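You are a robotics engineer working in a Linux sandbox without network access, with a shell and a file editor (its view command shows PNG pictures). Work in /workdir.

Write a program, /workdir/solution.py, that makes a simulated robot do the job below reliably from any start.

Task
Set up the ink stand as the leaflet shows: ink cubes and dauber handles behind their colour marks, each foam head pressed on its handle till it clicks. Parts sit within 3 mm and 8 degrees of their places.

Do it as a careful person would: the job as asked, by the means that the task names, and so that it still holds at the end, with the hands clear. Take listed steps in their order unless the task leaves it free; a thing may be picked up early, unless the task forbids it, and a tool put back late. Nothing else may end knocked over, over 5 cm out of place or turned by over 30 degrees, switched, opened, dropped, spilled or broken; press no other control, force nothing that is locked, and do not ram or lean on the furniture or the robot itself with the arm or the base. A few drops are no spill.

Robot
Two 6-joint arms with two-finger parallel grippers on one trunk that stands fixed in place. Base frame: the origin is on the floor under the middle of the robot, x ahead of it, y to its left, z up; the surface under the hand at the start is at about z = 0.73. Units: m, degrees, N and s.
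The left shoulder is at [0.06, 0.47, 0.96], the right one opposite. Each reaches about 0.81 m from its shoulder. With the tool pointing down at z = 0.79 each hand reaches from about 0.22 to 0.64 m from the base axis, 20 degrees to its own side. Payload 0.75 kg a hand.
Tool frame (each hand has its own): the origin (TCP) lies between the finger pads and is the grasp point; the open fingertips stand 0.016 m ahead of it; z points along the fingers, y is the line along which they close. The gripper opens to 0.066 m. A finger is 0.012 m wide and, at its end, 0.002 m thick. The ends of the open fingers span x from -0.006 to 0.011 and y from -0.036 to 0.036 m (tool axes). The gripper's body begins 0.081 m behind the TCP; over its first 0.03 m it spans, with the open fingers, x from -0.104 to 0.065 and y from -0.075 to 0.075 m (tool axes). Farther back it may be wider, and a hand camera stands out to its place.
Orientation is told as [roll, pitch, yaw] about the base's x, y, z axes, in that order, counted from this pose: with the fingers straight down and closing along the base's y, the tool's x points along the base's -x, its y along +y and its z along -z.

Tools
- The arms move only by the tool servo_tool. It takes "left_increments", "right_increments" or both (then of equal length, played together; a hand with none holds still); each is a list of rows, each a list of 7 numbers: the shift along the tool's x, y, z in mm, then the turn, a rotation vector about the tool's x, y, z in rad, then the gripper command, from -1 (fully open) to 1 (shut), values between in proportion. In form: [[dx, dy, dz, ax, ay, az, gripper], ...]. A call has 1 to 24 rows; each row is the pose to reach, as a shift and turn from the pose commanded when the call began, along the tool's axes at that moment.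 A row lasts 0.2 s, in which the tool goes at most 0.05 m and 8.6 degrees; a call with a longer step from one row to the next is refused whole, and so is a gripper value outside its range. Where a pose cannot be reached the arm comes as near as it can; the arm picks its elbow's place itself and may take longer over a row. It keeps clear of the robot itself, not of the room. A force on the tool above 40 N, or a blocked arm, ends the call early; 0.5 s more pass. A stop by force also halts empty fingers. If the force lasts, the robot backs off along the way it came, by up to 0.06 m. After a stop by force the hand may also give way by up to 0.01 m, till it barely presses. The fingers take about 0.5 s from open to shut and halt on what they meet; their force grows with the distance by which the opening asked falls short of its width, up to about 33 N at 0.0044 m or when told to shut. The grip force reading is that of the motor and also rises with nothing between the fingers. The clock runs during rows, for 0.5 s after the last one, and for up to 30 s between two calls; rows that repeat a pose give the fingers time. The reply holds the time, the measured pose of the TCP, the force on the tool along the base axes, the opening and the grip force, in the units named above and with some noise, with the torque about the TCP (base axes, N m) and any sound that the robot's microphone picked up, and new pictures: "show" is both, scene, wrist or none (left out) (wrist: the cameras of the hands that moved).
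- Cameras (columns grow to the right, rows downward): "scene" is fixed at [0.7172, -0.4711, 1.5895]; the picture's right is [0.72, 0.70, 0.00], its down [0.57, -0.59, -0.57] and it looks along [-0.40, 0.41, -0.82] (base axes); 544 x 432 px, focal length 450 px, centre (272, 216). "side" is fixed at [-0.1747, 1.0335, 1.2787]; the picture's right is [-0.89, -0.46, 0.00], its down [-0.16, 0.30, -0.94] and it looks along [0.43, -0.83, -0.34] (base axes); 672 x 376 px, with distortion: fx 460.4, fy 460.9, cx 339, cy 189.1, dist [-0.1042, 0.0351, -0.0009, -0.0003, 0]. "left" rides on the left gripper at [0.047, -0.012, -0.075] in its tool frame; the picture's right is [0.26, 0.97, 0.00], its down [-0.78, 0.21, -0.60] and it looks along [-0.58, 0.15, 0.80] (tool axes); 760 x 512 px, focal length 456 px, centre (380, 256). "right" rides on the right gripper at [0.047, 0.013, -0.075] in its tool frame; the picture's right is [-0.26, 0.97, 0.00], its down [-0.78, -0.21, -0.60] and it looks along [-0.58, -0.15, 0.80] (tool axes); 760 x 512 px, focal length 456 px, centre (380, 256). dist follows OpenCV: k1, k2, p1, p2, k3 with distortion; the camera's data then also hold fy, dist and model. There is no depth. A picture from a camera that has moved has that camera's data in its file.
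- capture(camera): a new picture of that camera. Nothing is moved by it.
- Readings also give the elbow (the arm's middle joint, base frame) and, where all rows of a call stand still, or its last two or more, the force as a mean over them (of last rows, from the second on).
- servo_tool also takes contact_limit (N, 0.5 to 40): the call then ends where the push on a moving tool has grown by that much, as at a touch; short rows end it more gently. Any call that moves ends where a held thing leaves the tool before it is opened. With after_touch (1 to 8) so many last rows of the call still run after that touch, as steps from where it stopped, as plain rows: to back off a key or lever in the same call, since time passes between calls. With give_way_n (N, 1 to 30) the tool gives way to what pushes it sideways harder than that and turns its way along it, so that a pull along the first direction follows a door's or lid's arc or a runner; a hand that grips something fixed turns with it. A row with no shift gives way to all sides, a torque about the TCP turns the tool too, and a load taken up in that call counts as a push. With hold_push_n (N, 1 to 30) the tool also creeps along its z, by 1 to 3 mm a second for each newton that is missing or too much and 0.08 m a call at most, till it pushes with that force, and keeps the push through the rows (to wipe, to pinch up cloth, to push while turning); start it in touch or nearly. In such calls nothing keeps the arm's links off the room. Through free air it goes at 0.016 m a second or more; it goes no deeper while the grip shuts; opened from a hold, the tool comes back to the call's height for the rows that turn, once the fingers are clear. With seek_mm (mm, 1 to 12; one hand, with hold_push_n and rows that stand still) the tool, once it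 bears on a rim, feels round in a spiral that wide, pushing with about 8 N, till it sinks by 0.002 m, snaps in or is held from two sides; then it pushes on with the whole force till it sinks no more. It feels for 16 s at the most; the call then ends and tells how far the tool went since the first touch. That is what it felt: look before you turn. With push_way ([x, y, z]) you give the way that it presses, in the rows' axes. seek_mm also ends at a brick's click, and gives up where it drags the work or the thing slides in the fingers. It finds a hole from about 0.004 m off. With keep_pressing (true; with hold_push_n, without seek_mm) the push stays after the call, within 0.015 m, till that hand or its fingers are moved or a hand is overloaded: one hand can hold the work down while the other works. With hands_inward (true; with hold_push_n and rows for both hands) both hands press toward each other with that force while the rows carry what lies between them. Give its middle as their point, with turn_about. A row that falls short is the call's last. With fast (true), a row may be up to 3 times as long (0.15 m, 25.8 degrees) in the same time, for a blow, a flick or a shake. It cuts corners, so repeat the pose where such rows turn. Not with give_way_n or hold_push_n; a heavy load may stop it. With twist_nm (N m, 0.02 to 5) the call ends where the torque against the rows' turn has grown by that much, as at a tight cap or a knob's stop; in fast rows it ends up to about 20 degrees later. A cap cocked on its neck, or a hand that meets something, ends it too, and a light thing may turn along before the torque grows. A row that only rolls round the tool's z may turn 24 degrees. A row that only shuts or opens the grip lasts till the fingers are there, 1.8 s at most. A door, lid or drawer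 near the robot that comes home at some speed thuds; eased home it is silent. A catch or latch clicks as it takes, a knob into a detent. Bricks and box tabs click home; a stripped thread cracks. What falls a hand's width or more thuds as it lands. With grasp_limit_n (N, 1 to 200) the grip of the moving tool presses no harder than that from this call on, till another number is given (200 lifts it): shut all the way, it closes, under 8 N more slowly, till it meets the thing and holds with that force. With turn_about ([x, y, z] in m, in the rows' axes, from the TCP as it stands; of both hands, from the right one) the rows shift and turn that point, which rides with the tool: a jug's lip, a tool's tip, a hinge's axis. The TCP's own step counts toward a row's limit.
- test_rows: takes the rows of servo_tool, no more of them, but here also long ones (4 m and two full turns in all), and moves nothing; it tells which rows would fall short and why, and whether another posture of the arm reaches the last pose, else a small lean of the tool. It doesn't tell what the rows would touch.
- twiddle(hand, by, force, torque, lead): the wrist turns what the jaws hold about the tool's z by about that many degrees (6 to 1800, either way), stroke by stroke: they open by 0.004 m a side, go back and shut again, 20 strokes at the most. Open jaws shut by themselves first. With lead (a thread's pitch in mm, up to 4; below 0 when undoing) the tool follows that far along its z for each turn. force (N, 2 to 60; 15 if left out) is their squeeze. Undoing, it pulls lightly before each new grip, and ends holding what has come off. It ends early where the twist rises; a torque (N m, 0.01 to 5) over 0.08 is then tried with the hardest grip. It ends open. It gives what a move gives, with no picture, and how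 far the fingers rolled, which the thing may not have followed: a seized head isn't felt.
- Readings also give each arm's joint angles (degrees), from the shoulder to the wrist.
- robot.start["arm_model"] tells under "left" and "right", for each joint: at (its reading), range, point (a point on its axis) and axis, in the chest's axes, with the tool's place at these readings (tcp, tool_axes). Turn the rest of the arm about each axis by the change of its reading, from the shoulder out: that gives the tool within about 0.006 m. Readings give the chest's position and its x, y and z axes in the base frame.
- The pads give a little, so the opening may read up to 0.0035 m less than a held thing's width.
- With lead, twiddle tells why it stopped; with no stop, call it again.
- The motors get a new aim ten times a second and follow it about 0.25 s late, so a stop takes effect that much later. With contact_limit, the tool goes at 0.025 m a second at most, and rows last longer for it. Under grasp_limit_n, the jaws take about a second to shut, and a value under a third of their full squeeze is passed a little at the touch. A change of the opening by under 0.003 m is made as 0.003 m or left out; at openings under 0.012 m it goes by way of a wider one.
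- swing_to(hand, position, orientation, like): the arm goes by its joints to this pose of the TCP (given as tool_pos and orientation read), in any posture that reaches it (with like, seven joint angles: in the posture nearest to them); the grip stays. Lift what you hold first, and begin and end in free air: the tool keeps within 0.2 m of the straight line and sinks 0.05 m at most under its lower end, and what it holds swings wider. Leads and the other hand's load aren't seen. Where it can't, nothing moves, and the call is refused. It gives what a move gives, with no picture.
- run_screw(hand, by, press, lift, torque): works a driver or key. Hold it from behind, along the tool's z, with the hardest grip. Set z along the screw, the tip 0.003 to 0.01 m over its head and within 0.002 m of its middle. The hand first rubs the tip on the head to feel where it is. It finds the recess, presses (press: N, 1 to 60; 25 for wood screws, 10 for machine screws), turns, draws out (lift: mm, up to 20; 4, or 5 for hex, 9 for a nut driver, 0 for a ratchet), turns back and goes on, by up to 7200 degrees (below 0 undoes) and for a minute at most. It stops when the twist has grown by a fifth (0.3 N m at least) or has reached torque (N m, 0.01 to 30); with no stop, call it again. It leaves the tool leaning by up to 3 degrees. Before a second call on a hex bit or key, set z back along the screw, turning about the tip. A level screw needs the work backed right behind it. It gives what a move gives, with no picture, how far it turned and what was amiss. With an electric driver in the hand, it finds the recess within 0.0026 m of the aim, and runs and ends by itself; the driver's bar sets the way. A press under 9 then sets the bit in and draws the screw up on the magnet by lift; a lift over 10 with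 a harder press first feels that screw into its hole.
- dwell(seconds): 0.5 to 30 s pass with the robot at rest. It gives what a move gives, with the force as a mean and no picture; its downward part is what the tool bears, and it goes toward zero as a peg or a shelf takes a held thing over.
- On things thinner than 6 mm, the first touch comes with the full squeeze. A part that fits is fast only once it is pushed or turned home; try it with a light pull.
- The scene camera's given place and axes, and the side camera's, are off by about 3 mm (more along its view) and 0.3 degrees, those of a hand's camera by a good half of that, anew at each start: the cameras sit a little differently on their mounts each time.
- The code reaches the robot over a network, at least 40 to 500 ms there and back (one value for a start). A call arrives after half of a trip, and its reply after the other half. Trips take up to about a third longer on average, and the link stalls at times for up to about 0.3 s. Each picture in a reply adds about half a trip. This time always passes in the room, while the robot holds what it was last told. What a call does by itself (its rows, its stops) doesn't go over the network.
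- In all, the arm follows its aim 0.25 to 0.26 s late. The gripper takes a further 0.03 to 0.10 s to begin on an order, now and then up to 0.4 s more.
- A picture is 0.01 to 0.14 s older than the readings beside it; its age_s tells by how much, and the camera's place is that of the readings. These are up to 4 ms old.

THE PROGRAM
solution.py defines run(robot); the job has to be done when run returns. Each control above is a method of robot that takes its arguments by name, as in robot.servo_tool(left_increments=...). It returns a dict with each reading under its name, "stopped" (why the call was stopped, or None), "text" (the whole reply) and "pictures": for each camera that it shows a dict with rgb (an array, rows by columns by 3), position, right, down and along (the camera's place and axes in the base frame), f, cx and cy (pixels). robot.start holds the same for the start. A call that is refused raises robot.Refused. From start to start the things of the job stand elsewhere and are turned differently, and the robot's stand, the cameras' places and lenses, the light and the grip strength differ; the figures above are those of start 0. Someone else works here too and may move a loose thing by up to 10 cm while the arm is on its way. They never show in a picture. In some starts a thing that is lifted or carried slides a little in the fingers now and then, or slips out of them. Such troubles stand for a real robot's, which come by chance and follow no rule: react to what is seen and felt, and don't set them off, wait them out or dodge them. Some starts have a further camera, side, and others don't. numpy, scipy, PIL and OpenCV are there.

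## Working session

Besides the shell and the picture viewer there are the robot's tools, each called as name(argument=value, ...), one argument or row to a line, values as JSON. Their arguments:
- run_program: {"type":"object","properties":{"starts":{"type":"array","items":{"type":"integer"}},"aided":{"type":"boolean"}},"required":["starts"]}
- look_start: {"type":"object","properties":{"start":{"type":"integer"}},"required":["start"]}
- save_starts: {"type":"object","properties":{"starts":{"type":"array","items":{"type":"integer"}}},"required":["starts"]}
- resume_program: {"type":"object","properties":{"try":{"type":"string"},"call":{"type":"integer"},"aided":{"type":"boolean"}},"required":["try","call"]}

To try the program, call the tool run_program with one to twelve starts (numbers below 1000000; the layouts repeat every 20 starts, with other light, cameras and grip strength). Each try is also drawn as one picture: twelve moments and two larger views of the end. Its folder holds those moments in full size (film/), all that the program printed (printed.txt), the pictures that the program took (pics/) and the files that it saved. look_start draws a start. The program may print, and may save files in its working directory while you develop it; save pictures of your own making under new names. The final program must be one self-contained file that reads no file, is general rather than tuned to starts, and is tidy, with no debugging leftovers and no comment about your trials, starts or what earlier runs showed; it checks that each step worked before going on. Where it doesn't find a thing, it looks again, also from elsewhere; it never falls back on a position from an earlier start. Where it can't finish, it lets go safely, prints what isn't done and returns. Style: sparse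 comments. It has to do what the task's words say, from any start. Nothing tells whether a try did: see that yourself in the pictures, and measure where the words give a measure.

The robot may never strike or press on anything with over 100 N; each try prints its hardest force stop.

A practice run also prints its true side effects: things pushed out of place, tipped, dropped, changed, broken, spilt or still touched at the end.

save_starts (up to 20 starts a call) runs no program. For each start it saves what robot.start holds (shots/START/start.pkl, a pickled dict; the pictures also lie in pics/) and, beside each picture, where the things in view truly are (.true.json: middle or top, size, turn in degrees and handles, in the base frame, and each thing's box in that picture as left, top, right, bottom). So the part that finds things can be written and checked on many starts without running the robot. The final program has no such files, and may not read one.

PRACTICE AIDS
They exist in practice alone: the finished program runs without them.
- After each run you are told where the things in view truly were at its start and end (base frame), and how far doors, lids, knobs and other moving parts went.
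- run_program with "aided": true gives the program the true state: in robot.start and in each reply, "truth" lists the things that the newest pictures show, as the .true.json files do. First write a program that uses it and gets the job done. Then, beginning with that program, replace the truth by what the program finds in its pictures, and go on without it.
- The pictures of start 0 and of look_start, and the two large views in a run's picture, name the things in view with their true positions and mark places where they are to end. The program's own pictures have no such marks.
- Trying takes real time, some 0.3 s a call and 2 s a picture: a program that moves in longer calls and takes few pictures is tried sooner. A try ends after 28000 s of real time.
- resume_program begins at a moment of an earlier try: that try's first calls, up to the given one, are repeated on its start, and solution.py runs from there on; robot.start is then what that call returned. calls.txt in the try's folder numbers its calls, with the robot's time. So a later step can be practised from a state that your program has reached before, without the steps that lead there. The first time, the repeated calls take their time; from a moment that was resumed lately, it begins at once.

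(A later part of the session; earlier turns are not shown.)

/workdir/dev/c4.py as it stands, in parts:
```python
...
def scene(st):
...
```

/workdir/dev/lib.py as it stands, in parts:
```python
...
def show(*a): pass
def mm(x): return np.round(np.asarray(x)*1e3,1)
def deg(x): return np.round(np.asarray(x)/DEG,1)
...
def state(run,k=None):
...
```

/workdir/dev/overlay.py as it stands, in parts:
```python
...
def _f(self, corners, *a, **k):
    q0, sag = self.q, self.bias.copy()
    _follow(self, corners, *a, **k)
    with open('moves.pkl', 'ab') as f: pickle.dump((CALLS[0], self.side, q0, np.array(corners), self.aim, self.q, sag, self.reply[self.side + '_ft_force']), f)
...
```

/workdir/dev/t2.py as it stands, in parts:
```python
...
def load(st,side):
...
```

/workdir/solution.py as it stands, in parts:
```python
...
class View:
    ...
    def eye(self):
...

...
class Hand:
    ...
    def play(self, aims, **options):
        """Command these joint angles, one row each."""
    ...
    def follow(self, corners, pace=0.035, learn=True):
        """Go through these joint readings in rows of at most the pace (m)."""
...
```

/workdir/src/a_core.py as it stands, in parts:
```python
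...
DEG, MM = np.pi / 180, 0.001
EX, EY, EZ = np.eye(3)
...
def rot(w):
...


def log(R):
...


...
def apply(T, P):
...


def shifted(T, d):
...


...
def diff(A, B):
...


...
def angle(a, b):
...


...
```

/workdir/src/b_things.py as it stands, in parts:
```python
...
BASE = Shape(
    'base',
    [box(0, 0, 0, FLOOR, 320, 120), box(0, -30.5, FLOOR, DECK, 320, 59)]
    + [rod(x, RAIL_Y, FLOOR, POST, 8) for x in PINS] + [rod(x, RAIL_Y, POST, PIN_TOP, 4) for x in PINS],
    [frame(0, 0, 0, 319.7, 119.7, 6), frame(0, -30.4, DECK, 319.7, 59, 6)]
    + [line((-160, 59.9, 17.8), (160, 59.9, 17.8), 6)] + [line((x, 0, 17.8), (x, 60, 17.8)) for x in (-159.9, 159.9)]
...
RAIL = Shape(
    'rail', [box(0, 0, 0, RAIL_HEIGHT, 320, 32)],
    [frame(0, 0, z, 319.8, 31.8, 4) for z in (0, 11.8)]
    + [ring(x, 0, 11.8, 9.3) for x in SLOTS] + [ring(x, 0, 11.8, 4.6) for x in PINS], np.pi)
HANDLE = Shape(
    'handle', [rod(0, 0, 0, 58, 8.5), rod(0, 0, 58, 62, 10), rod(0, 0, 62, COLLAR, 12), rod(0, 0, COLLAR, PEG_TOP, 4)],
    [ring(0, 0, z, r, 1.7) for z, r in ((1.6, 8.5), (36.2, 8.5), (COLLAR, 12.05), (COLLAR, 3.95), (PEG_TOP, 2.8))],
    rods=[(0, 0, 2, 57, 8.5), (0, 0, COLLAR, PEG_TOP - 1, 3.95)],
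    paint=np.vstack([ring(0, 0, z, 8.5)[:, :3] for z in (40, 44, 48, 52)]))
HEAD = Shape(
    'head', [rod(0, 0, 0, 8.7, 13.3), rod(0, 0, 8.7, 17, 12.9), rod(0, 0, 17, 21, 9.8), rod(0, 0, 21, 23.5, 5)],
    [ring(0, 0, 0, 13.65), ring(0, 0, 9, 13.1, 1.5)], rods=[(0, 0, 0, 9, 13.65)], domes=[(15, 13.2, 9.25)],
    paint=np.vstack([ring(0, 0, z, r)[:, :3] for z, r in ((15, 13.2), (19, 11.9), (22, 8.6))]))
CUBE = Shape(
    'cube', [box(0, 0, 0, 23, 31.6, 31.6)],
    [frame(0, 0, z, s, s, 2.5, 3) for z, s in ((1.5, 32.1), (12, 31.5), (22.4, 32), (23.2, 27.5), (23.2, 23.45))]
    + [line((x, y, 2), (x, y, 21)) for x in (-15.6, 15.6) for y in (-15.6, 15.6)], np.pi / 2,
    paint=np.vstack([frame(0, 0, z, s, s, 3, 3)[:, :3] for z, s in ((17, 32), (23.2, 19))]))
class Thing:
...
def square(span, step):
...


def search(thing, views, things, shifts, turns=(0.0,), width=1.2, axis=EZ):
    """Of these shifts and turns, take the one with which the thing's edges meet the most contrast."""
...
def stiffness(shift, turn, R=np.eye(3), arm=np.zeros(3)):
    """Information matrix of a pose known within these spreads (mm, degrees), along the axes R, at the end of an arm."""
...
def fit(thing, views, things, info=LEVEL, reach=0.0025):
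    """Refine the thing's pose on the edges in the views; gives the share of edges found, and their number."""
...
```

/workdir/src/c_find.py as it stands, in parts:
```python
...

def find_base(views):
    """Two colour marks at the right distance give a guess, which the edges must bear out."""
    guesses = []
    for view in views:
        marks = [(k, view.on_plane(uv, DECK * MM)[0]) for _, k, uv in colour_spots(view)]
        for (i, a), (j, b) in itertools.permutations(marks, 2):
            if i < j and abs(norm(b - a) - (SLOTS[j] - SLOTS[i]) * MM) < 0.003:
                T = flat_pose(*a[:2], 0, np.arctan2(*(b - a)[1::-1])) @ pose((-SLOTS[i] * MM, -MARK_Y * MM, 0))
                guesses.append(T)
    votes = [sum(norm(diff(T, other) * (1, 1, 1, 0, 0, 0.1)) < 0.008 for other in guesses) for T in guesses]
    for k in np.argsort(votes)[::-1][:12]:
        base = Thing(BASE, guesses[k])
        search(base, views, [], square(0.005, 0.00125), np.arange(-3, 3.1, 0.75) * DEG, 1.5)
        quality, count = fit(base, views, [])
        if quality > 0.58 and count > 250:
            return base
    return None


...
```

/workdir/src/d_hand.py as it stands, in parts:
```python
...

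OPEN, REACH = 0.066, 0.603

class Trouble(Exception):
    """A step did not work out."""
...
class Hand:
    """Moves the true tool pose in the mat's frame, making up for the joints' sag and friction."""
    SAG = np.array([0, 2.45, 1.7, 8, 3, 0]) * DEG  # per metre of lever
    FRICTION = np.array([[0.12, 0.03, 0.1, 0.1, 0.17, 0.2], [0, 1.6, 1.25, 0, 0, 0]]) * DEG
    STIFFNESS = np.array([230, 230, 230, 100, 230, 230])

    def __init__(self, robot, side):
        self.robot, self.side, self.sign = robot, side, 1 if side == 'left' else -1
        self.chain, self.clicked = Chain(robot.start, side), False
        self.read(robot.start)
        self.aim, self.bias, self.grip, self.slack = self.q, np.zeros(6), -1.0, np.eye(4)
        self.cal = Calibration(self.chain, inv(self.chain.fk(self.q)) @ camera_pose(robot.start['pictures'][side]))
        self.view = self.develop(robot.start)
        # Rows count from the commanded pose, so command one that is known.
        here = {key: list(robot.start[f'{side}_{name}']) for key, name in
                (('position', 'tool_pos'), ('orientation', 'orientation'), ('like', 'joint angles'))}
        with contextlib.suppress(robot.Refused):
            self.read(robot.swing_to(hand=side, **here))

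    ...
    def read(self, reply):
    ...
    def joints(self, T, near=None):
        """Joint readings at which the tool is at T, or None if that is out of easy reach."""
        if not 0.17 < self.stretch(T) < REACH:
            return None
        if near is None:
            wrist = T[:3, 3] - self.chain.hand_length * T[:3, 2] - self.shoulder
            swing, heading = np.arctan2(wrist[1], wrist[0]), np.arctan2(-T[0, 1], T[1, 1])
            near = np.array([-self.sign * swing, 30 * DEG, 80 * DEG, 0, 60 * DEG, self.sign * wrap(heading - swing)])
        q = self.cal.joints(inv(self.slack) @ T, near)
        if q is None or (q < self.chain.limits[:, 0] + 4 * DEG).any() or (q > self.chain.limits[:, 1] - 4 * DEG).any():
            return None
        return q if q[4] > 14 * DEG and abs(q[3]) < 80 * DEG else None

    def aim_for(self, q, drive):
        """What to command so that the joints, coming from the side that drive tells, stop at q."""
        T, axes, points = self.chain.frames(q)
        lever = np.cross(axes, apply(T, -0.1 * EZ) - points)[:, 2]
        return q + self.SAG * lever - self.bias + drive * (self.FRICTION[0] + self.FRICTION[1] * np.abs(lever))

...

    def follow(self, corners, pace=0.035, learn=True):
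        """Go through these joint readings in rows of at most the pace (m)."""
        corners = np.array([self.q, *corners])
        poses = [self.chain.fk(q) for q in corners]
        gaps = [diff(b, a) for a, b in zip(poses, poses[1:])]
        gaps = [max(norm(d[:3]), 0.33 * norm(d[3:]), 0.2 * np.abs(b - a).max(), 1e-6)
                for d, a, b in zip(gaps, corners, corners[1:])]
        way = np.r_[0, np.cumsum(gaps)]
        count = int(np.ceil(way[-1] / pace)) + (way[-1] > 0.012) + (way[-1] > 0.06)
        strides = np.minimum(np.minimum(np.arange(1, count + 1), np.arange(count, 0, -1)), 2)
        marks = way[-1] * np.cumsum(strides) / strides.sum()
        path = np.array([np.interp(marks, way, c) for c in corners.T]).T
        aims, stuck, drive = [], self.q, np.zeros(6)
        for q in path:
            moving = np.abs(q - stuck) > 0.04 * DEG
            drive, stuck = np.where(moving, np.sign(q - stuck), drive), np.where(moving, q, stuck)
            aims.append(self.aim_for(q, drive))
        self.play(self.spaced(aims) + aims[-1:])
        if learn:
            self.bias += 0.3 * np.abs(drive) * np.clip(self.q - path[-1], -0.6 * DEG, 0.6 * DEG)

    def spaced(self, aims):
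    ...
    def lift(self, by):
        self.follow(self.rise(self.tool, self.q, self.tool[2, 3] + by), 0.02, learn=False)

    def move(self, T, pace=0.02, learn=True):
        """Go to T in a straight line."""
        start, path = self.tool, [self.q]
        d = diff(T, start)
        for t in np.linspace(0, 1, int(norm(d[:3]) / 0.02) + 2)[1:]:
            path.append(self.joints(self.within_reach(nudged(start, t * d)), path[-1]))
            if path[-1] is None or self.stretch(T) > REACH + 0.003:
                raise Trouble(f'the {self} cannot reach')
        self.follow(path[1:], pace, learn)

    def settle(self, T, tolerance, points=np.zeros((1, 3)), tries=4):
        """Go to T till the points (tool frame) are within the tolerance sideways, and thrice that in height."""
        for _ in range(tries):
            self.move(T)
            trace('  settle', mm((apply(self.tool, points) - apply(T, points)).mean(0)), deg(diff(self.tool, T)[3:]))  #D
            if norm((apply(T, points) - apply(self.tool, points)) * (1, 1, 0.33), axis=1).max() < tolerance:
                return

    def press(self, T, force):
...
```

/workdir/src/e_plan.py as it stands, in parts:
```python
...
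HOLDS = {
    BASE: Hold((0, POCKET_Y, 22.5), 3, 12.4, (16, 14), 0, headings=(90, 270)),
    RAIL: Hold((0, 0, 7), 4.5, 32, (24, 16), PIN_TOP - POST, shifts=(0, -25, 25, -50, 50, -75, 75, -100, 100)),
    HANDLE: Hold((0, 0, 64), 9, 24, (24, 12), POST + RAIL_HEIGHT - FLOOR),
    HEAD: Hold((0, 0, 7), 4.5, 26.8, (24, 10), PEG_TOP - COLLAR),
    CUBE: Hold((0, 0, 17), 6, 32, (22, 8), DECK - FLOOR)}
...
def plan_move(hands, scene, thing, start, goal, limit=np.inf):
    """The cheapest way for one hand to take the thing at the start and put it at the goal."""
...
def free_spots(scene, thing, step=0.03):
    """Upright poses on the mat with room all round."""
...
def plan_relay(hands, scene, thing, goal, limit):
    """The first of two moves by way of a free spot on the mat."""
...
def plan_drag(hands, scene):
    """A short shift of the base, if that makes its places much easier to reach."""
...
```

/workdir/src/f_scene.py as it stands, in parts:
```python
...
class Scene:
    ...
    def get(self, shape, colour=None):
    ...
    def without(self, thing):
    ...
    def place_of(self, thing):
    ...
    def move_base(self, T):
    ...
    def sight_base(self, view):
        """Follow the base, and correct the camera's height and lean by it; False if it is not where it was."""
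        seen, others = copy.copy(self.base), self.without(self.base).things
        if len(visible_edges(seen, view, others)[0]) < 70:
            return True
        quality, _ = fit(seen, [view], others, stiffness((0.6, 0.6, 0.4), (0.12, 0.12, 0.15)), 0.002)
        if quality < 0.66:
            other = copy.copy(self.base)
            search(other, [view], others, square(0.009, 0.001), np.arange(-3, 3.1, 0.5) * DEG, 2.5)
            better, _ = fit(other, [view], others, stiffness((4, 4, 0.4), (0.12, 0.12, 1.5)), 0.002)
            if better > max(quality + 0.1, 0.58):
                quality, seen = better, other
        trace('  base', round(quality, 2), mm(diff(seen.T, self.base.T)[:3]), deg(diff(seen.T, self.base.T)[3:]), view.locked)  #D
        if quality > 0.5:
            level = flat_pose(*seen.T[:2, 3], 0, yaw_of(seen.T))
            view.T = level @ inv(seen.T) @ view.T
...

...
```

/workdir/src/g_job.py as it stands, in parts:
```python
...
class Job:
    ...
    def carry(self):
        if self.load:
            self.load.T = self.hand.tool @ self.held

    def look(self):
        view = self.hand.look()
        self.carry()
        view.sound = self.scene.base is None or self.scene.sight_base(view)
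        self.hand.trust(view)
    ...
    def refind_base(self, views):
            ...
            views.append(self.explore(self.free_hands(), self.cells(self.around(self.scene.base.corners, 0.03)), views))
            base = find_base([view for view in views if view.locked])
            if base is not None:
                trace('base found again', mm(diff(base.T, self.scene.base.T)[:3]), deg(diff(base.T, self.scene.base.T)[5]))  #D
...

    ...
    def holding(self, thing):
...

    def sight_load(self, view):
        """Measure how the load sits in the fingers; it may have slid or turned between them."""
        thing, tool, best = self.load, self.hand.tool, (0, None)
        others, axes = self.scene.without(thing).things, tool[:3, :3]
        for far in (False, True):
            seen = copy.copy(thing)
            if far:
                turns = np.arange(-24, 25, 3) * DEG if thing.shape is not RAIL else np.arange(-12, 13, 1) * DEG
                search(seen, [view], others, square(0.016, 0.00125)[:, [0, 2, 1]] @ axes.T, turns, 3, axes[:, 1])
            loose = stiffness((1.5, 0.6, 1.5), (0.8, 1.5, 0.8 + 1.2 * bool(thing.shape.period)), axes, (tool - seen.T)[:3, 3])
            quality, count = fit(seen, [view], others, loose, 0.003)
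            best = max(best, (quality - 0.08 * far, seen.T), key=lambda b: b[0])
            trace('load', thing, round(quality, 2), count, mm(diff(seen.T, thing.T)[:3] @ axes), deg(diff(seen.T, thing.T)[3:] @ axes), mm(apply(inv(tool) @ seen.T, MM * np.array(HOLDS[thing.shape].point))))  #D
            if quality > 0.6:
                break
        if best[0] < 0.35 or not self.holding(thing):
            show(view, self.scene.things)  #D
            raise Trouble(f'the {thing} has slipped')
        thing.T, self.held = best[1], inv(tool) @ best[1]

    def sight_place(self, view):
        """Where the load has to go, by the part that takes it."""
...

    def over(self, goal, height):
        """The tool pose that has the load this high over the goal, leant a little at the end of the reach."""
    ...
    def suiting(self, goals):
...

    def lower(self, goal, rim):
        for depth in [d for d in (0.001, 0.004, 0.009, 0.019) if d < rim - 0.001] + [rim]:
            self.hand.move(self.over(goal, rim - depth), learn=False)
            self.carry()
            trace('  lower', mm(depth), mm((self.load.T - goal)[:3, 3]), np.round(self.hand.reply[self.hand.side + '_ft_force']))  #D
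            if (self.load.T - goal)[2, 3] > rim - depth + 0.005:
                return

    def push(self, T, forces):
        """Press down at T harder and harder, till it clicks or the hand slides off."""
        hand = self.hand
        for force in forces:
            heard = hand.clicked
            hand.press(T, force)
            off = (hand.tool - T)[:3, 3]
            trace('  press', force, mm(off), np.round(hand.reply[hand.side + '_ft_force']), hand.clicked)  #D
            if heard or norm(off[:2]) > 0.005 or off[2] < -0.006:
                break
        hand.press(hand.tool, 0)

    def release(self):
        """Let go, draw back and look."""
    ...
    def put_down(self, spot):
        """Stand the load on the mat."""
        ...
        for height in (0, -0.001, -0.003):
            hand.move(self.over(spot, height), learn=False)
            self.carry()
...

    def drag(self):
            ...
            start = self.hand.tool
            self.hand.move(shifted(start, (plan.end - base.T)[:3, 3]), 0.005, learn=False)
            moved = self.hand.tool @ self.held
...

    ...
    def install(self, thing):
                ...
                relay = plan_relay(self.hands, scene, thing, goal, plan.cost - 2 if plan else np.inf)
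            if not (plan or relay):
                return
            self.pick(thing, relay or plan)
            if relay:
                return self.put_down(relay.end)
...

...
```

```bash
cd /workdir && cat > dev/m4.py <<'E'
exec(open('dev/lib.py').read())
np.set_printoptions(precision=2)
L=pickle.load(open(glob.glob('runs/'+sys.argv[1]+'*')[0]+'/log.pkl','rb'))
for tag,aim,q,tau in L:
    est=q+tau/Hand.STIFFNESS*float(sys.argv[2])
    print(tag[0],'%.1f'%tag[1],'aim %.2f'%(aim[2]/DEG),'q',(q/DEG)[[1,2,4]],'tau',tau[[1,2]].round(1), 'est-aim %.2f'%((est-aim)[2]/DEG))
E
python dev/m4.py 017 -1 | head -44
```

```text
0 0.0 aim 45.00 q [44.94 46.29 74.48] tau [-1.2 -4.3] est-aim 2.35
0 -0.3 aim 45.20 q [44.91 46.3  74.5 ] tau [ 0.2 -1.7] est-aim 1.52
0 -0.6 aim 45.39 q [44.91 46.27 74.53] tau [ 1. -1.] est-aim 1.12
0 -0.9 aim 45.59 q [44.89 46.27 74.56] tau [ 0.4 -1.2] est-aim 0.99
0 -1.2 aim 45.78 q [44.86 46.26 74.59] tau [ 1.1 -0.5] est-aim 0.60
0 -1.5 aim 45.97 q [44.86 46.22 74.63] tau [ 0.8 -0.7] est-aim 0.43
0 -1.8 aim 46.16 q [44.84 46.22 74.66] tau [-0.2 -2.2] est-aim 0.61
0 -2.1 aim 46.35 q [44.83 46.2  74.68] tau [-0.2 -2.3] est-aim 0.41
0 -2.4 aim 46.53 q [44.69 46.94 74.39] tau [-1.6 -4.9] est-aim 1.64
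0 -2.7 aim 46.72 q [44.66 46.97 74.39] tau [-1.8 -4.9] est-aim 1.46
0 -3.0 aim 46.91 q [44.64 47.15 74.33] tau [-1.6 -5.2] est-aim 1.55
0 -3.0 aim 46.91 q [44.61 47.16 74.35] tau [-1.2 -4.8] est-aim 1.46
0 -2.7 aim 46.72 q [44.61 47.13 74.38] tau [-0.6 -4.2] est-aim 1.46
0 -2.4 aim 46.53 q [44.61 47.11 74.4 ] tau [ 0.7 -1.5] est-aim 0.95
0 -2.1 aim 46.35 q [44.5  47.27 74.25] tau [ 1.2 -1.2] est-aim 1.23
0 -1.8 aim 46.16 q [44.56 46.94 74.42] tau [3.4 3.1] est-aim 0.00
0 -1.5 aim 45.97 q [44.5  47.   74.32] tau [2.9 2.6] est-aim 0.39
0 -1.2 aim 45.78 q [44.49 46.91 74.42] tau [2.5 2.3] est-aim 0.55
0 -0.9 aim 45.59 q [44.4  46.99 74.43] tau [3.  2.8] est-aim 0.71
0 -0.6 aim 45.39 q [44.51 46.47 74.64] tau [3.  3.5] est-aim 0.21
0 -0.3 aim 45.20 q [44.54 46.37 74.72] tau [2.4 3. ] est-aim 0.42
0 -0.0 aim 45.00 q [44.4  46.04 74.87] tau [3.1 4.5] est-aim -0.08
1 0.0 aim 45.00 q [44.43 45.47 75.41] tau [1.7 3. ] est-aim -0.28
1 -0.3 aim 45.20 q [44.47 45.59 75.26] tau [2.2 4. ] est-aim -0.59
1 -0.6 aim 45.39 q [44.42 45.78 75.1 ] tau [-1.5 -2.5] est-aim 1.02
1 -0.9 aim 45.59 q [44.56 45.58 75.27] tau [-0.9 -1.1] est-aim 0.27
1 -1.2 aim 45.78 q [44.49 45.72 75.19] tau [-0.9 -1.7] est-aim 0.36
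1 -1.5 aim 45.97 q [44.47 46.27 74.96] tau [2.1 2.7] est-aim -0.38
1 -1.8 aim 46.16 q [44.44 46.34 74.94] tau [2.3 3.1] est-aim -0.59
1 -2.1 aim 46.35 q [44.4  46.7  74.43] tau [-1.6 -4.1] est-aim 1.38
1 -2.4 aim 46.53 q [44.39 46.65 74.78] tau [-0.3 -1. ] est-aim 0.37
1 -2.7 aim 46.72 q [44.4  46.6  74.82] tau [ 0.1 -0.6] est-aim 0.02
1 -3.0 aim 46.91 q [44.33 47.08 74.41] tau [-1.8 -4.5] est-aim 1.29
1 -3.0 aim 46.91 q [44.34 47.19 74.4 ] tau [-0.6 -2.8] est-aim 0.97
1 -2.7 aim 46.72 q [44.35 46.95 74.72] tau [3.4 3.5] est-aim -0.63
1 -2.4 aim 46.53 q [44.32 47.18 74.4 ] tau [2.3 2. ] est-aim 0.15
1 -2.1 aim 46.35 q [44.27 46.64 74.71] tau [-0.9 -2.1] est-aim 0.81
1 -1.8 aim 46.16 q [44.29 46.21 75.03] tau [2.6 4.1] est-aim -0.97
1 -1.5 aim 45.97 q [44.17 46.41 74.71] tau [-0.6 -1.7] est-aim 0.86
1 -1.2 aim 45.78 q [44.33 45.89 75.17] tau [1.6 2.8] est-aim -0.60
1 -0.9 aim 45.59 q [44.24 45.82 75.25] tau [0.5 1.7] est-aim -0.18
1 -0.6 aim 45.39 q [44.25 45.81 75.24] tau [0.1 1. ] est-aim 0.18
1 -0.3 aim 45.20 q [44.29 45.73 75.3 ] tau [0.7 1.7] est-aim 0.10
1 -0.0 aim 45.00 q [44.35 45.46 75.41] tau [-0.9 -0.1] est-aim 0.48
```

```bash
cd /workdir && python dev/m4.py 017 -1 | tail -22
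```

```text
2 0.0 aim 45.00 q [44.33 45.55 75.22] tau [-0.7  0. ] est-aim 0.54
2 -0.3 aim 45.20 q [44.33 45.66 75.11] tau [-2.5 -3.5] est-aim 1.34
2 -0.6 aim 45.39 q [44.35 45.75 75.  ] tau [-2. -3.] est-aim 1.11
2 -0.9 aim 45.59 q [44.39 45.74 75.07] tau [-1.8 -3. ] est-aim 0.89
2 -1.2 aim 45.78 q [44.39 45.78 75.03] tau [-2.4 -3.1] est-aim 0.78
2 -1.5 aim 45.97 q [44.34 45.9  74.95] tau [-2.2 -3.2] est-aim 0.74
2 -1.8 aim 46.16 q [44.46 46.16 74.87] tau [-0.8 -2.1] est-aim 0.53
2 -2.1 aim 46.35 q [44.42 46.27 74.81] tau [-1.3 -3.3] est-aim 0.74
2 -2.4 aim 46.53 q [44.42 46.27 74.81] tau [-0.7 -2.3] est-aim 0.29
2 -2.7 aim 46.72 q [44.24 47.09 74.37] tau [-1.4 -4.3] est-aim 1.43
2 -3.0 aim 46.91 q [44.21 47.13 74.35] tau [-1.7 -4.1] est-aim 1.26
2 -3.0 aim 46.91 q [44.21 47.11 74.37] tau [2.4 2.1] est-aim -0.31
2 -2.7 aim 46.72 q [44.21 47.06 74.42] tau [ 0.  -2.3] est-aim 0.92
2 -2.4 aim 46.53 q [44.16 47.11 74.42] tau [1.  0.8] est-aim 0.37
2 -2.1 aim 46.35 q [44.18 47.01 74.49] tau [1.2 0.8] est-aim 0.48
2 -1.8 aim 46.16 q [44.1  47.15 74.34] tau [2.1 2.5] est-aim 0.37
2 -1.5 aim 45.97 q [44.19 46.93 74.48] tau [2.5 2.4] est-aim 0.36
2 -1.2 aim 45.78 q [44.21 46.37 74.7 ] tau [2.5 4. ] est-aim -0.41
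2 -0.9 aim 45.59 q [44.24 46.27 74.78] tau [2.3 3.7] est-aim -0.24
2 -0.6 aim 45.39 q [44.21 46.23 74.85] tau [2.9 4.6] est-aim -0.30
2 -0.3 aim 45.20 q [44.15 46.32 74.72] tau [2.3 3.9] est-aim 0.16
2 -0.0 aim 45.00 q [44.18 46.13 74.89] tau [2.5 4.3] est-aim 0.04
```

```bash
cd /workdir && cat > dev/exp2.py <<'E'


def run(robot):
    h = Hand(robot, 'right'); ch = h.chain
    q0 = np.radians([42, 45, 45, 5, 75, -4])
    h.follow([q0]); h.follow([q0])
    mid = h.aim; rng = np.random.default_rng(0)
    log_ = []
    for mode in (0, 1, 2, 3):
        for k in range(40):
            q = mid + rng.uniform(-1, 1, 6) * np.array([0.4, 2.0, 1.5, 0.5, 0.8, 0.5]) * DEG
            e = np.eye(6)[5] * DEG; before = h.q
            h.play([[q, q], [q, q + 1.5 * e, q - 1.5 * e, q, q], [q + 2.5 * e, q, q], [q] * 6][mode])
            log_.append((mode, before, q, h.q))
    import pickle; pickle.dump(log_, open('log.pkl', 'wb'))
E
cat src/*.py dev/exp2.py | grep -v '#D$' > solution.py
cat > dev/m5.py <<'E'
exec(open('dev/lib.py').read())
L=pickle.load(open(glob.glob('runs/'+sys.argv[1]+'*')[0]+'/log.pkl','rb'))
ims=[]
for mode in sorted({l[0] for l in L}):
    B,A,Q=(np.array([l[i] for l in L if l[0]==mode])/DEG for i in (1,2,3)); out=[]
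    for j in range(6):
        best=min((np.std(Q[:,j]-np.clip(B[:,j],A[:,j]+s-f,A[:,j]+s+f)),np.sqrt(np.mean((Q[:,j]-np.clip(B[:,j],A[:,j]+s-f,A[:,j]+s+f))**2)),s,f) for s in np.arange(-1,2,.02) for f in np.arange(0,1.4,.02) if 1) if 0 else min((np.sqrt(np.mean((Q[:,j]-np.clip(B[:,j],A[:,j]+s-f,A[:,j]+s+f))**2)),s,f) for s in np.arange(-1,2,.02) for f in np.arange(0,1.4,.02))
        out.append('j%d rms %.2f sag %.2f fr %.2f'%(j,*best))
    print(mode,' | '.join(out))
E
```

```text
(no output)
```

run_program(
  starts=[0],
)

```text
start 0: the program ran to its end; ended at 240 s after 163 calls; force stops 0; side effects: none; picture: runs/018_start0/film.png
truly, at the start (base frame, m): ink stand base middle [0.48, -0.02, 0.765], turned -90.0 degrees; dauber rail middle [0.324, -0.023, 0.745], turned -114.0 degrees; ink cube middle [0.329, 0.256, 0.75], turned -83.0 degrees; dauber handle middle [0.432, 0.188, 0.775], turned -90.0 degrees; ink cube middle [0.524, 0.319, 0.75], turned -83.0 degrees; dauber handle middle [0.53, 0.256, 0.775], turned -90.0 degrees; ink cube middle [0.339, 0.321, 0.75], turned -95.0 degrees; dauber handle middle [0.343, 0.189, 0.775], turned -90.0 degrees; ink cube middle [0.429, -0.298, 0.75], turned -82.0 degrees; dauber handle middle [0.521, -0.362, 0.775], turned -90.0 degrees; ink cube middle [0.531, -0.295, 0.75], turned -103.0 degrees; dauber handle middle [0.336, -0.292, 0.775], turned -90.0 degrees; ink cube middle [0.338, -0.359, 0.75], turned -95.0 degrees; dauber handle middle [0.429, -0.359, 0.775], turned -90.0 degrees; foam head middle [0.531, 0.187, 0.751], turned -90.0 degrees; foam head middle [0.424, 0.255, 0.751], turned -90.0 degrees
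truly, at the end (base frame, m): ink stand base middle [0.48, -0.02, 0.765], turned -90.0 degrees; dauber rail middle [0.324, -0.023, 0.745], turned -114.0 degrees; ink cube middle [0.329, 0.256, 0.75], turned -83.0 degrees; dauber handle middle [0.432, 0.188, 0.775], turned -90.0 degrees; ink cube middle [0.524, 0.319, 0.75], turned -83.0 degrees; dauber handle middle [0.53, 0.256, 0.775], turned -90.0 degrees; ink cube middle [0.339, 0.321, 0.75], turned -95.0 degrees; dauber handle middle [0.343, 0.189, 0.775], turned -90.0 degrees; ink cube middle [0.429, -0.298, 0.75], turned -82.0 degrees; dauber handle middle [0.521, -0.362, 0.775], turned -90.0 degrees; ink cube middle [0.531, -0.295, 0.75], turned -103.0 degrees; dauber handle middle [0.336, -0.292, 0.775], turned -90.0 degrees; ink cube middle [0.338, -0.359, 0.75], turned -95.0 degrees; dauber handle middle [0.429, -0.359, 0.775], turned -90.0 degrees; foam head middle [0.531, 0.187, 0.751], turned -90.0 degrees; foam head middle [0.424, 0.255, 0.751], turned -90.0 degrees
```

```bash
cd /workdir && python dev/m5.py 018
```

```text
0 j0 rms 0.07 sag -0.06 fr 0.18 | j1 rms 0.20 sag 1.34 fr 1.00 | j2 rms 0.45 sag 0.48 fr 0.44 | j3 rms 0.15 sag 0.04 fr 0.08 | j4 rms 0.25 sag 0.04 fr 0.14 | j5 rms 0.15 sag -0.10 fr 0.12
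1 j0 rms 0.05 sag 0.02 fr 0.14 | j1 rms 0.13 sag 1.30 fr 0.74 | j2 rms 0.27 sag 0.68 fr 0.12 | j3 rms 0.08 sag -0.02 fr 0.04 | j4 rms 0.22 sag -0.04 fr 0.02 | j5 rms 0.14 sag -0.16 fr 0.00
2 j0 rms 0.05 sag 0.04 fr 0.14 | j1 rms 0.16 sag 1.26 fr 0.84 | j2 rms 0.33 sag 0.68 fr 0.20 | j3 rms 0.08 sag -0.02 fr 0.04 | j4 rms 0.19 sag 0.00 fr 0.10 | j5 rms 0.15 sag 0.22 fr 0.02
3 j0 rms 0.07 sag 0.00 fr 0.16 | j1 rms 0.19 sag 1.40 fr 0.94 | j2 rms 0.37 sag 0.42 fr 0.26 | j3 rms 0.14 sag 0.06 fr 0.10 | j4 rms 0.23 sag 0.10 fr 0.08 | j5 rms 0.11 sag -0.02 fr 0.20
```

```bash
cd /workdir && cat > dev/ed.py <<'E'
def rep(path, *pairs):
    path = '/workdir/src/' + path; s = open(path).read()
    for a, b in zip(pairs[::2], pairs[1::2]):
        assert s.count(a) == 1, (s.count(a), a)
        s = s.replace(a, b)
    open(path, 'w').write(s)
def between(path, a, b, new):
    path = '/workdir/src/' + path; s = open(path).read()
    assert s.count(a) == 1, (s.count(a), a)
    i = s.index(a); j = s.index(b, i + 1) if b else len(s)
    open(path, 'w').write(s[:i] + new + s[j:])
E
python - <<'E'
exec(open('/workdir/dev/ed.py').read())
rep('d_hand.py',
"np.array([0, 2.45, 1.7, 8, 3, 0])","np.array([0, 2.45, 2.0, 8, 3, 0])",
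"[[0.12, 0.03, 0.1, 0.1, 0.17, 0.2], [0, 1.6, 1.25, 0, 0, 0]]","[[0.11, 0.03, 0.05, 0.04, 0.03, 0], [0, 1.3, 0.4, 0, 0, 0]]",
"OPEN, REACH = 0.066, 0.603","OPEN, REACH, SHAKE = 0.066, 0.603, 1.5 * DEG",
"self.aim, self.bias, self.grip, self.slack = self.q, np.zeros(6), -1.0, np.eye(4)",
"self.aim, self.grip, self.slack = self.q, -1.0, np.eye(4)\n        self.bias, self.lag, self.drive, self.wanted = np.zeros(6), np.zeros(6), np.zeros(6), self.q",
"(q < self.chain.limits[:, 0] + 4 * DEG).any() or (q > self.chain.limits[:, 1] - 4 * DEG).any()","(np.abs(q[:, None] - self.chain.limits) < 1.5 * DEG).any() or (q > self.chain.limits[:, 1]).any()",
"drive * (self.FRICTION[0] + self.FRICTION[1] * np.abs(lever))","drive * (self.FRICTION[0] + self.FRICTION[1] * abs(lever) + self.lag)",
"def follow(self, corners, pace=0.035, learn=True):\n        \"\"\"Go through these joint readings in rows of at most the pace (m).\"\"\"",
"def follow(self, corners, pace=0.035, shake=0.0):\n        \"\"\"Go through these joint readings in rows of at most the pace (m); a last shake eases the friction.\"\"\"",
"""        self.play(self.spaced(aims) + aims[-1:])
        if learn:
            self.bias += 0.3 * np.abs(drive) * np.clip(self.q - path[-1], -0.6 * DEG, 0.6 * DEG)
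""","""        self.drive, self.wanted = drive, path[-1]
        self.play(self.spaced(aims) + [aims[-1] + np.eye(6)[5] * shake * k for k in ((1, -1, 0, 0) if shake else [0])])
""",
"0.02, learn=False)\n\n    def move(self, T, pace=0.02, learn=True):","0.02)\n\n    def move(self, T, pace=0.02, shake=SHAKE):",
"self.follow(path[1:], pace, learn)","self.follow(path[1:], pace, shake)",
"""            self.move(T)
""","""            self.move(T)
            miss = np.clip(self.q - self.wanted, -0.6 * DEG, 0.6 * DEG)
            self.bias += 0.2 * abs(self.drive) * miss
            self.lag = np.clip(self.lag - 0.12 * self.drive * miss, -0.3 * DEG, 0.5 * DEG)
""")
rep('d_hand.py',
"if q is None or (np.abs(q[:, None] - self.chain.limits) < 1.5 * DEG).any() or (q > self.chain.limits[:, 1]).any():",
"if q is None or ((q[:, None] - self.chain.limits) * (1, -1)).min() < 1.5 * DEG:")
rep('e_plan.py',"0, headings=(90, 270))","0, shifts=(0, -46, 46), headings=(90, 270))")
between('g_job.py','    def lower(self','    def push(','''    def lower(self, goal, rim):
        """Sink the load; where it bears on the rim, slide it about the middle till it drops in."""
        shape, height, aside, stalls = self.load.shape, rim + 0.002, np.zeros(3), 0
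        while height > (0.0038 if shape is HEAD else 0.0015) and stalls < (9 if height > 0.004 else 2):
            step = (0.003 if height > rim - 0.003 else 0.011) + 0.0004 * stalls
            target = self.over(shifted(goal, aside), max(min(height, rim) - step, -0.002))
            self.hand.move(target, shake=SHAKE * (shape is not RAIL))
            self.carry()
            off = (self.load.T - goal)[:3, 3]
            trace('  lower', mm(aside[:2]), mm(off), np.round(self.hand.reply[self.hand.side + '_ft_force']))  #D
            if off[2] > height - 0.001:
                stalls += 1
                aside = rot(EZ * 2.4 * stalls) @ EX * 0.0003 * stalls - np.clip(off, -0.002, 0.002) * (1, 1, 0)
            elif off[2] < rim - 0.002:
                aside = np.zeros(3)
            height = min(height, off[2])

''')
between('g_job.py','    def sight_load(self','    def sight_place(','''    def sight_load(self, view):
        """Measure how the load sits in the fingers; it may have slid or turned between them."""
        thing, tool, best = self.load, self.hand.tool, (0, None)
        others, axes = self.scene.without(thing).things, tool[:3, :3]
        for reach, doubt in ((0.001, 0), (0.003, 0.02), (0.002, 0.07)):
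            seen = copy.copy(thing)
            if doubt > 0.05:
                turns = np.arange(-24, 25, 3) * DEG if thing.shape is not RAIL else np.arange(-12, 13, 1) * DEG
                search(seen, [view], others, square(0.016, 0.00125)[:, [0, 2, 1]] @ axes.T, turns, 3, axes[:, 1])
            loose = stiffness((1.5, 0.6, 1.5), (0.8, 1.5, 0.8 + 1.2 * bool(thing.shape.period)), axes, (tool - seen.T)[:3, 3])
            quality, count = fit(seen, [view], others, loose, reach)
            best = max(best, (quality * min(count / 25, 1) - doubt, seen.T), key=lambda b: b[0])
            trace('load', thing, round(quality, 2), count, mm(diff(seen.T, thing.T)[:3] @ axes), deg(diff(seen.T, thing.T)[3:] @ axes), mm(apply(inv(tool) @ seen.T, MM * np.array(HOLDS[thing.shape].point))))  #D
            if best[0] > 0.74:
                break
        if best[0] < 0.35 or not self.holding(thing):
            show(view, self.scene.things)  #D
            raise Trouble(f'the {thing} has slipped')
        thing.T, self.held = best[1], inv(tool) @ best[1]

''')
rep('g_job.py',
"hand.move(self.over(spot, height), learn=False)","hand.move(self.over(spot, height), shake=0)",
"0.005, learn=False)","0.005, 0)",
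"""            if not (plan or relay):
                return
""","""            if not (plan or relay):
                self.tries[thing.shape, thing.colour] += 2
                return print(f'no way to take the {thing} to its place')
""",
"""            base = find_base([view for view in views if view.locked])
            if base is not None:""","""            riders = [Thing(t.shape, inv(self.scene.base.T) @ t.T) for t in self.scene.things if t.seated]
            base = find_base([view for view in views if view.locked], riders)
            if base is not None:""",
"""        if self.load:
            with contextlib.suppress(Trouble):
                self.release()
""","""        for step in (self.set_aside, self.release):
            if self.load:
                with contextlib.suppress(Trouble):
                    step()
""",
"""        if self.load:
            spots = sorted(free_spots(scene, self.load), key=lambda T: norm((T - hand.tool)[:2, 3]))
            self.put_down(self.suiting(spots[:40]))
""","""        if self.load:
            self.set_aside()

    def set_aside(self):
        here = self.hand.tool
        self.put_down(self.suiting(sorted(free_spots(self.scene, self.load), key=lambda T: norm((T - here)[:2, 3]))[:40]))
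""")
rep('c_find.py',"def find_base(views):","def find_base(views, riders=()):",
"""        base = Thing(BASE, guesses[k])
        search(base, views, [], square(0.005, 0.00125), np.arange(-3, 3.1, 0.75) * DEG, 1.5)
        quality, count = fit(base, views, [])""","""        base, others = Thing(BASE, guesses[k]), [Thing(t.shape, guesses[k] @ t.T) for t in riders]
        search(base, views, others, square(0.005, 0.00125), np.arange(-3, 3.1, 0.75) * DEG, 1.5)
        quality, count = fit(base, views, others)""")
rep('f_scene.py',"if better > max(quality + 0.1, 0.58):","if better > max(quality + 0.14, 0.62):")
E
sed -i 's/q0, sag = self.q, self.bias.copy()/q0, sag = self.q, np.r_[self.bias, self.lag]/' dev/overlay.py
./build.sh && python dev/lint.py; cat > dev/d2.py <<'E'
exec(open('dev/lib.py').read())
np.set_printoptions(legacy='1.25')
def trace(*a): print('     ',*a)
def hd(T): return int(np.arctan2(-T[0,1],T[1,1])/DEG)
def txt(p,shape): return f"{p.hand.side[0]}{p.cost:.1f}/t{angle(-EZ,p.grasp[:3,2])/DEG:.0f}/{hd(p.start@p.grasp)}>{hd(p.end@p.grasp)}"+(f"/s{p.grasp[0,3]*1e3:.0f}" if shape in (RAIL,BASE) else '')
for run in sys.argv[1:]:
    job=state(run); S=job.scene; H=job.hands; out=[]; t0=time.time()
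    for shape,colour in [(RAIL,None)]+list(itertools.product((HANDLE,HEAD,CUBE),range(6))):
        if shape is RAIL or (shape,colour)==(HANDLE,0):
            d=plan_drag(H,S)
            if d: out.append('drag '+str(mm((d.end-d.start)[:2,3]))+txt(d,BASE)); S.move_base(d.end)
        t=S.get(shape,colour)
        if t is None: out.append('missing'); continue
        p=plan_move(H,S,t,t.T,S.place_of(t)); s=''
        if p is None or p.cost>6:
            rl=plan_relay(H,S,t,S.place_of(t),p.cost-2 if p else np.inf)
            if rl: s='['+txt(rl,shape)+'@%d,%d]'%tuple(rl.end[:2,3]*1000); t.T=rl.end; p=plan_move(H,S,t,t.T,S.place_of(t))
        out.append(s+('--' if p is None else txt(p,shape)))
        t.T,t.seated=S.place_of(t),True
    print(run,'%.0fs'%(time.time()-t0),' '.join(out))
E
python dev/d2.py 016_start7
```

```text
unused globals ['PLAYS', 'SHOWN', 'TABLE', '_init', 'shape']
unknown attrs ['Refused', '__module__', 'as_matrix', 'as_rotvec', 'exists', 'servo_tool', 'step', 'swing_to']
unused methods/attrs ['info', 'persistent_id', 'persistent_load']
long lines [706, 726, 1046, 1512, 1533, 1663, 1666, 1727, 1794, 1826, 1829, 1830, 1836, 1867]
      effort 60.7
        drag 25.0 135.0 26.5 2.4
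        drag 25.0 180.0 24.8 2.1
        drag 25.0 225.0 26.5 False
        drag 25.0 270.0 45.5 False
      effort 24.8
        drag 25.0 135.0 26.5 False
        drag 25.0 180.0 24.8 False
        drag 25.0 225.0 26.5 False
        drag 25.0 270.0 45.5 False
        drag 42.0 180.0 6.1 1.5
016_start7 13s drag [-25.   0.]r2.1/t21/0>0/s46 r6.2/t30/89>90/s-104 drag [-17.   0.]r1.5/t15/0>0/s46 l1.0/t15/-34>-29 l2.4/t26/-41>-69 l5.0/t38/-3>-9 r2.3/t26/18>50 r1.3/t21/39>50 r0.7/t15/20>50 l1.3/t15/-36>-29 l2.6/t26/-26>-69 l5.2/t38/29>-9 r2.7/t26/80>50 r1.6/t21/5>30 r0.9/t15/41>50 l1.5/t8/6>0 l2.2/t15/6>0 [l0.1/t0/-5>0@497,202]l4.1/t26/0>0 r2.6/t15/7>0 r1.8/t8/-12>0 r1.4/t0/-5>0
```

run_program(
  starts=[27,26,21,23],
)

```text
start 27: the program ran to its end; ended at 419 s after 195 calls; force stops 0; side effects: none; picture: runs/019_start27/film.png
truly, at the start (base frame, m): ink stand base middle [0.58, -0.02, 0.765], turned -90.0 degrees; dauber rail middle [0.445, -0.02, 0.745], turned -90.0 degrees; ink cube middle [0.429, 0.256, 0.75], turned -83.0 degrees; dauber handle middle [0.532, 0.188, 0.775], turned -90.0 degrees; ink cube middle [0.624, 0.319, 0.75], turned -83.0 degrees; dauber handle middle [0.63, 0.256, 0.775], turned -90.0 degrees; ink cube middle [0.439, 0.321, 0.75], turned -95.0 degrees; dauber handle middle [0.443, 0.189, 0.775], turned -90.0 degrees; ink cube middle [0.529, -0.298, 0.75], turned -82.0 degrees; dauber handle middle [0.621, -0.362, 0.775], turned -90.0 degrees; ink cube middle [0.631, -0.295, 0.75], turned -103.0 degrees; dauber handle middle [0.436, -0.292, 0.775], turned -90.0 degrees; ink cube middle [0.438, -0.359, 0.75], turned -95.0 degrees; dauber handle middle [0.529, -0.359, 0.775], turned -90.0 degrees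; foam head middle [0.631, 0.187, 0.751], turned -90.0 degrees; foam head middle [0.524, 0.255, 0.751], turned -90.0 degrees
truly, at the end (base frame, m): ink stand base middle [0.563, -0.027, 0.765], turned -92.0 degrees; dauber rail middle [0.459, -0.005, 0.745], turned -92.0 degrees; ink cube middle [0.429, 0.256, 0.75], turned -83.0 degrees; dauber handle middle [0.532, 0.188, 0.775], turned -90.0 degrees; ink cube middle [0.625, 0.319, 0.75], turned -83.0 degrees; dauber handle middle [0.63, 0.256, 0.775], turned -90.0 degrees; ink cube middle [0.439, 0.321, 0.75], turned -95.0 degrees; dauber handle middle [0.443, 0.189, 0.775], turned -90.0 degrees; ink cube middle [0.529, -0.298, 0.75], turned -82.0 degrees; dauber handle middle [0.621, -0.362, 0.775], turned -90.0 degrees; ink cube middle [0.631, -0.295, 0.75], turned -103.0 degrees; dauber handle middle [0.436, -0.292, 0.775], turned -90.0 degrees; ink cube middle [0.438, -0.359, 0.75], turned -95.0 degrees; dauber handle middle [0.529, -0.359, 0.775], turned -90.0 degrees; foam head middle [0.631, 0.187, 0.751], turned -90.0 degrees; foam head middle [0.524, 0.255, 0.751], turned -90.0 degrees
the rail does not go in
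the base was not found
the base was not found
the base was not found
Giving up: the hand could not be freed
Not done: rail, red handle, orange handle, yellow handle, green handle, blue handle, purple handle, red head, orange head, yellow head, green head, blue head, purple head, red cube, orange cube, yellow cube, green cube, blue cube, purple cube

start 26: the program ran to its end; ended at 810 s after 460 calls; force stops 0; side effects: none; picture: runs/019_start26/film.png
truly, at the start (base frame, m): ink stand base middle [0.48, -0.02, 0.765], turned -90.0 degrees; dauber rail middle [0.345, -0.02, 0.745], turned -90.0 degrees; ink cube middle [0.329, 0.256, 0.75], turned -83.0 degrees; dauber handle middle [0.432, 0.188, 0.775], turned -90.0 degrees; ink cube middle [0.524, 0.319, 0.75], turned -83.0 degrees; dauber handle middle [0.53, 0.256, 0.775], turned -90.0 degrees; ink cube middle [0.339, 0.321, 0.75], turned -95.0 degrees; dauber handle middle [0.343, 0.189, 0.775], turned -90.0 degrees; ink cube middle [0.429, -0.298, 0.75], turned -82.0 degrees; dauber handle middle [0.521, -0.362, 0.775], turned -90.0 degrees; ink cube middle [0.531, -0.295, 0.75], turned -103.0 degrees; dauber handle middle [0.336, -0.292, 0.775], turned -90.0 degrees; ink cube middle [0.338, -0.359, 0.75], turned -95.0 degrees; dauber handle middle [0.429, -0.359, 0.775], turned -90.0 degrees; foam head middle [0.531, 0.187, 0.751], turned -90.0 degrees; foam head middle [0.424, 0.255, 0.751], turned -90.0 degrees
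truly, at the end (base frame, m): ink stand base middle [0.48, -0.02, 0.765], turned -90.0 degrees; dauber rail middle [0.516, -0.02, 0.781], turned -90.0 degrees; ink cube middle [0.456, 0.096, 0.768], turned -90.0 degrees; dauber handle middle [0.516, 0.096, 0.793], turned -79.0 degrees; ink cube middle [0.456, 0.048, 0.768], turned -90.0 degrees; dauber handle middle [0.515, 0.049, 0.793], turned -114.0 degrees; ink cube middle [0.455, 0.003, 0.768], turned -90.0 degrees; dauber handle middle [0.517, 0.003, 0.793], turned -119.0 degrees; ink cube middle [0.456, -0.043, 0.768], turned -90.0 degrees; dauber handle middle [0.517, -0.043, 0.793], turned -74.0 degrees; ink cube middle [0.457, -0.089, 0.768], turned -90.0 degrees; dauber handle middle [0.516, -0.089, 0.793], turned -81.0 degrees; ink cube middle [0.456, -0.135, 0.768], turned -90.0 degrees; dauber handle middle [0.516, -0.135, 0.793], turned -77.0 degrees; foam head middle [0.516, 0.096, 0.835], turned -63.0 degrees; foam head middle [0.515, 0.049, 0.835], turned -118.0 degrees
the red handle is not seen in its place
the orange handle is not seen in its place
The ink stand is set up.

start 21: the program ran to its end; ended at 1204 s after 576 calls; force stops 0; side effects: none; picture: runs/019_start21/film.png
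truly, at the start (base frame, m): ink stand base middle [0.58, -0.12, 0.765], turned -90.0 degrees; dauber rail middle [0.445, -0.12, 0.745], turned -90.0 degrees; ink cube middle [0.429, 0.156, 0.75], turned -83.0 degrees; dauber handle middle [0.532, 0.088, 0.775], turned -90.0 degrees; ink cube middle [0.624, 0.219, 0.75], turned -83.0 degrees; dauber handle middle [0.63, 0.156, 0.775], turned -90.0 degrees; ink cube middle [0.439, 0.221, 0.75], turned -95.0 degrees; dauber handle middle [0.443, 0.089, 0.775], turned -90.0 degrees; ink cube middle [0.529, -0.398, 0.75], turned -82.0 degrees; dauber handle middle [0.621, -0.462, 0.775], turned -90.0 degrees; ink cube middle [0.631, -0.395, 0.75], turned -103.0 degrees; dauber handle middle [0.436, -0.392, 0.775], turned -90.0 degrees; ink cube middle [0.424, -0.459, 0.75], turned -19.0 degrees; dauber handle middle [0.529, -0.459, 0.775], turned -90.0 degrees; foam head middle [0.631, 0.087, 0.751], turned -90.0 degrees; foam head middle [0.524, 0.156, 0.751], turned -90.0 degrees
truly, at the end (base frame, m): ink stand base middle [0.561, -0.126, 0.765], turned -90.0 degrees; dauber rail middle [0.598, -0.126, 0.781], turned -90.0 degrees; ink cube middle [0.539, -0.011, 0.768], turned -90.0 degrees; dauber handle middle [0.599, -0.011, 0.793], turned -101.0 degrees; ink cube middle [0.538, -0.057, 0.768], turned -90.0 degrees; dauber handle middle [0.598, -0.057, 0.793], turned -117.0 degrees; ink cube middle [0.538, -0.102, 0.768], turned 180.0 degrees; dauber handle middle [0.598, -0.103, 0.793], turned -108.0 degrees; ink cube middle [0.538, -0.148, 0.768], turned -90.0 degrees; dauber handle middle [0.598, -0.149, 0.793], turned -62.0 degrees; ink cube middle [0.537, -0.195, 0.768], turned -90.0 degrees;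 dauber handle middle [0.598, -0.195, 0.793], turned -78.0 degrees; ink cube middle [0.537, -0.241, 0.768], turned 0.0 degrees; dauber handle middle [0.598, -0.241, 0.793], turned -57.0 degrees; foam head middle [0.599, -0.012, 0.835], turned -99.0 degrees; foam head middle [0.598, -0.057, 0.835], turned -114.0 degrees
something has been moved
not everything is seen in its place
The ink stand is set up.

start 23: the program ran to its end; ended at 1159 s after 570 calls; force stops 0; side effects: none; picture: runs/019_start23/film.png
truly, at the start (base frame, m): ink stand base middle [0.404, -0.037, 0.765], turned 96.0 degrees; dauber rail middle [0.292, -0.033, 0.745], turned -89.0 degrees; ink cube middle [0.272, 0.242, 0.75], turned -83.0 degrees; dauber handle middle [0.377, 0.176, 0.775], turned -89.0 degrees; ink cube middle [0.467, 0.308, 0.75], turned -83.0 degrees; dauber handle middle [0.473, 0.245, 0.775], turned -89.0 degrees; ink cube middle [0.282, 0.308, 0.75], turned -95.0 degrees; dauber handle middle [0.287, 0.175, 0.775], turned -89.0 degrees; ink cube middle [0.379, -0.31, 0.75], turned -81.0 degrees; dauber handle middle [0.472, -0.373, 0.775], turned -89.0 degrees; ink cube middle [0.481, -0.306, 0.75], turned -102.0 degrees; dauber handle middle [0.285, -0.306, 0.775], turned -89.0 degrees; ink cube middle [0.288, -0.372, 0.75], turned -95.0 degrees; dauber handle middle [0.379, -0.372, 0.775], turned -89.0 degrees; foam head middle [0.475, 0.175, 0.751], turned -89.0 degrees; foam head middle [0.367, 0.243, 0.751], turned -89.0 degrees
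truly, at the end (base frame, m): ink stand base middle [0.404, -0.037, 0.765], turned 96.0 degrees; dauber rail middle [0.368, -0.041, 0.781], turned -84.0 degrees; ink cube middle [0.439, -0.149, 0.768], turned -84.0 degrees; dauber handle middle [0.379, -0.156, 0.793], turned -72.0 degrees; ink cube middle [0.435, -0.103, 0.768], turned -84.0 degrees; dauber handle middle [0.375, -0.109, 0.793], turned -114.0 degrees; ink cube middle [0.431, -0.057, 0.768], turned -84.0 degrees; dauber handle middle [0.37, -0.064, 0.793], turned -95.0 degrees; ink cube middle [0.426, -0.012, 0.768], turned -85.0 degrees; dauber handle middle [0.365, -0.019, 0.793], turned -80.0 degrees; ink cube middle [0.422, 0.034, 0.768], turned -85.0 degrees; dauber handle middle [0.361, 0.027, 0.793], turned -71.0 degrees; ink cube middle [0.417, 0.079, 0.768], turned -175.0 degrees; dauber handle middle [0.357, 0.074, 0.793], turned -50.0 degrees; foam head middle [0.379, -0.156, 0.835], turned -92.0 degrees; foam head middle [0.375, -0.109, 0.835], turned -87.0 degrees
the blue handle is not seen in its place
the red cube is not where it was
The ink stand is set up.
```

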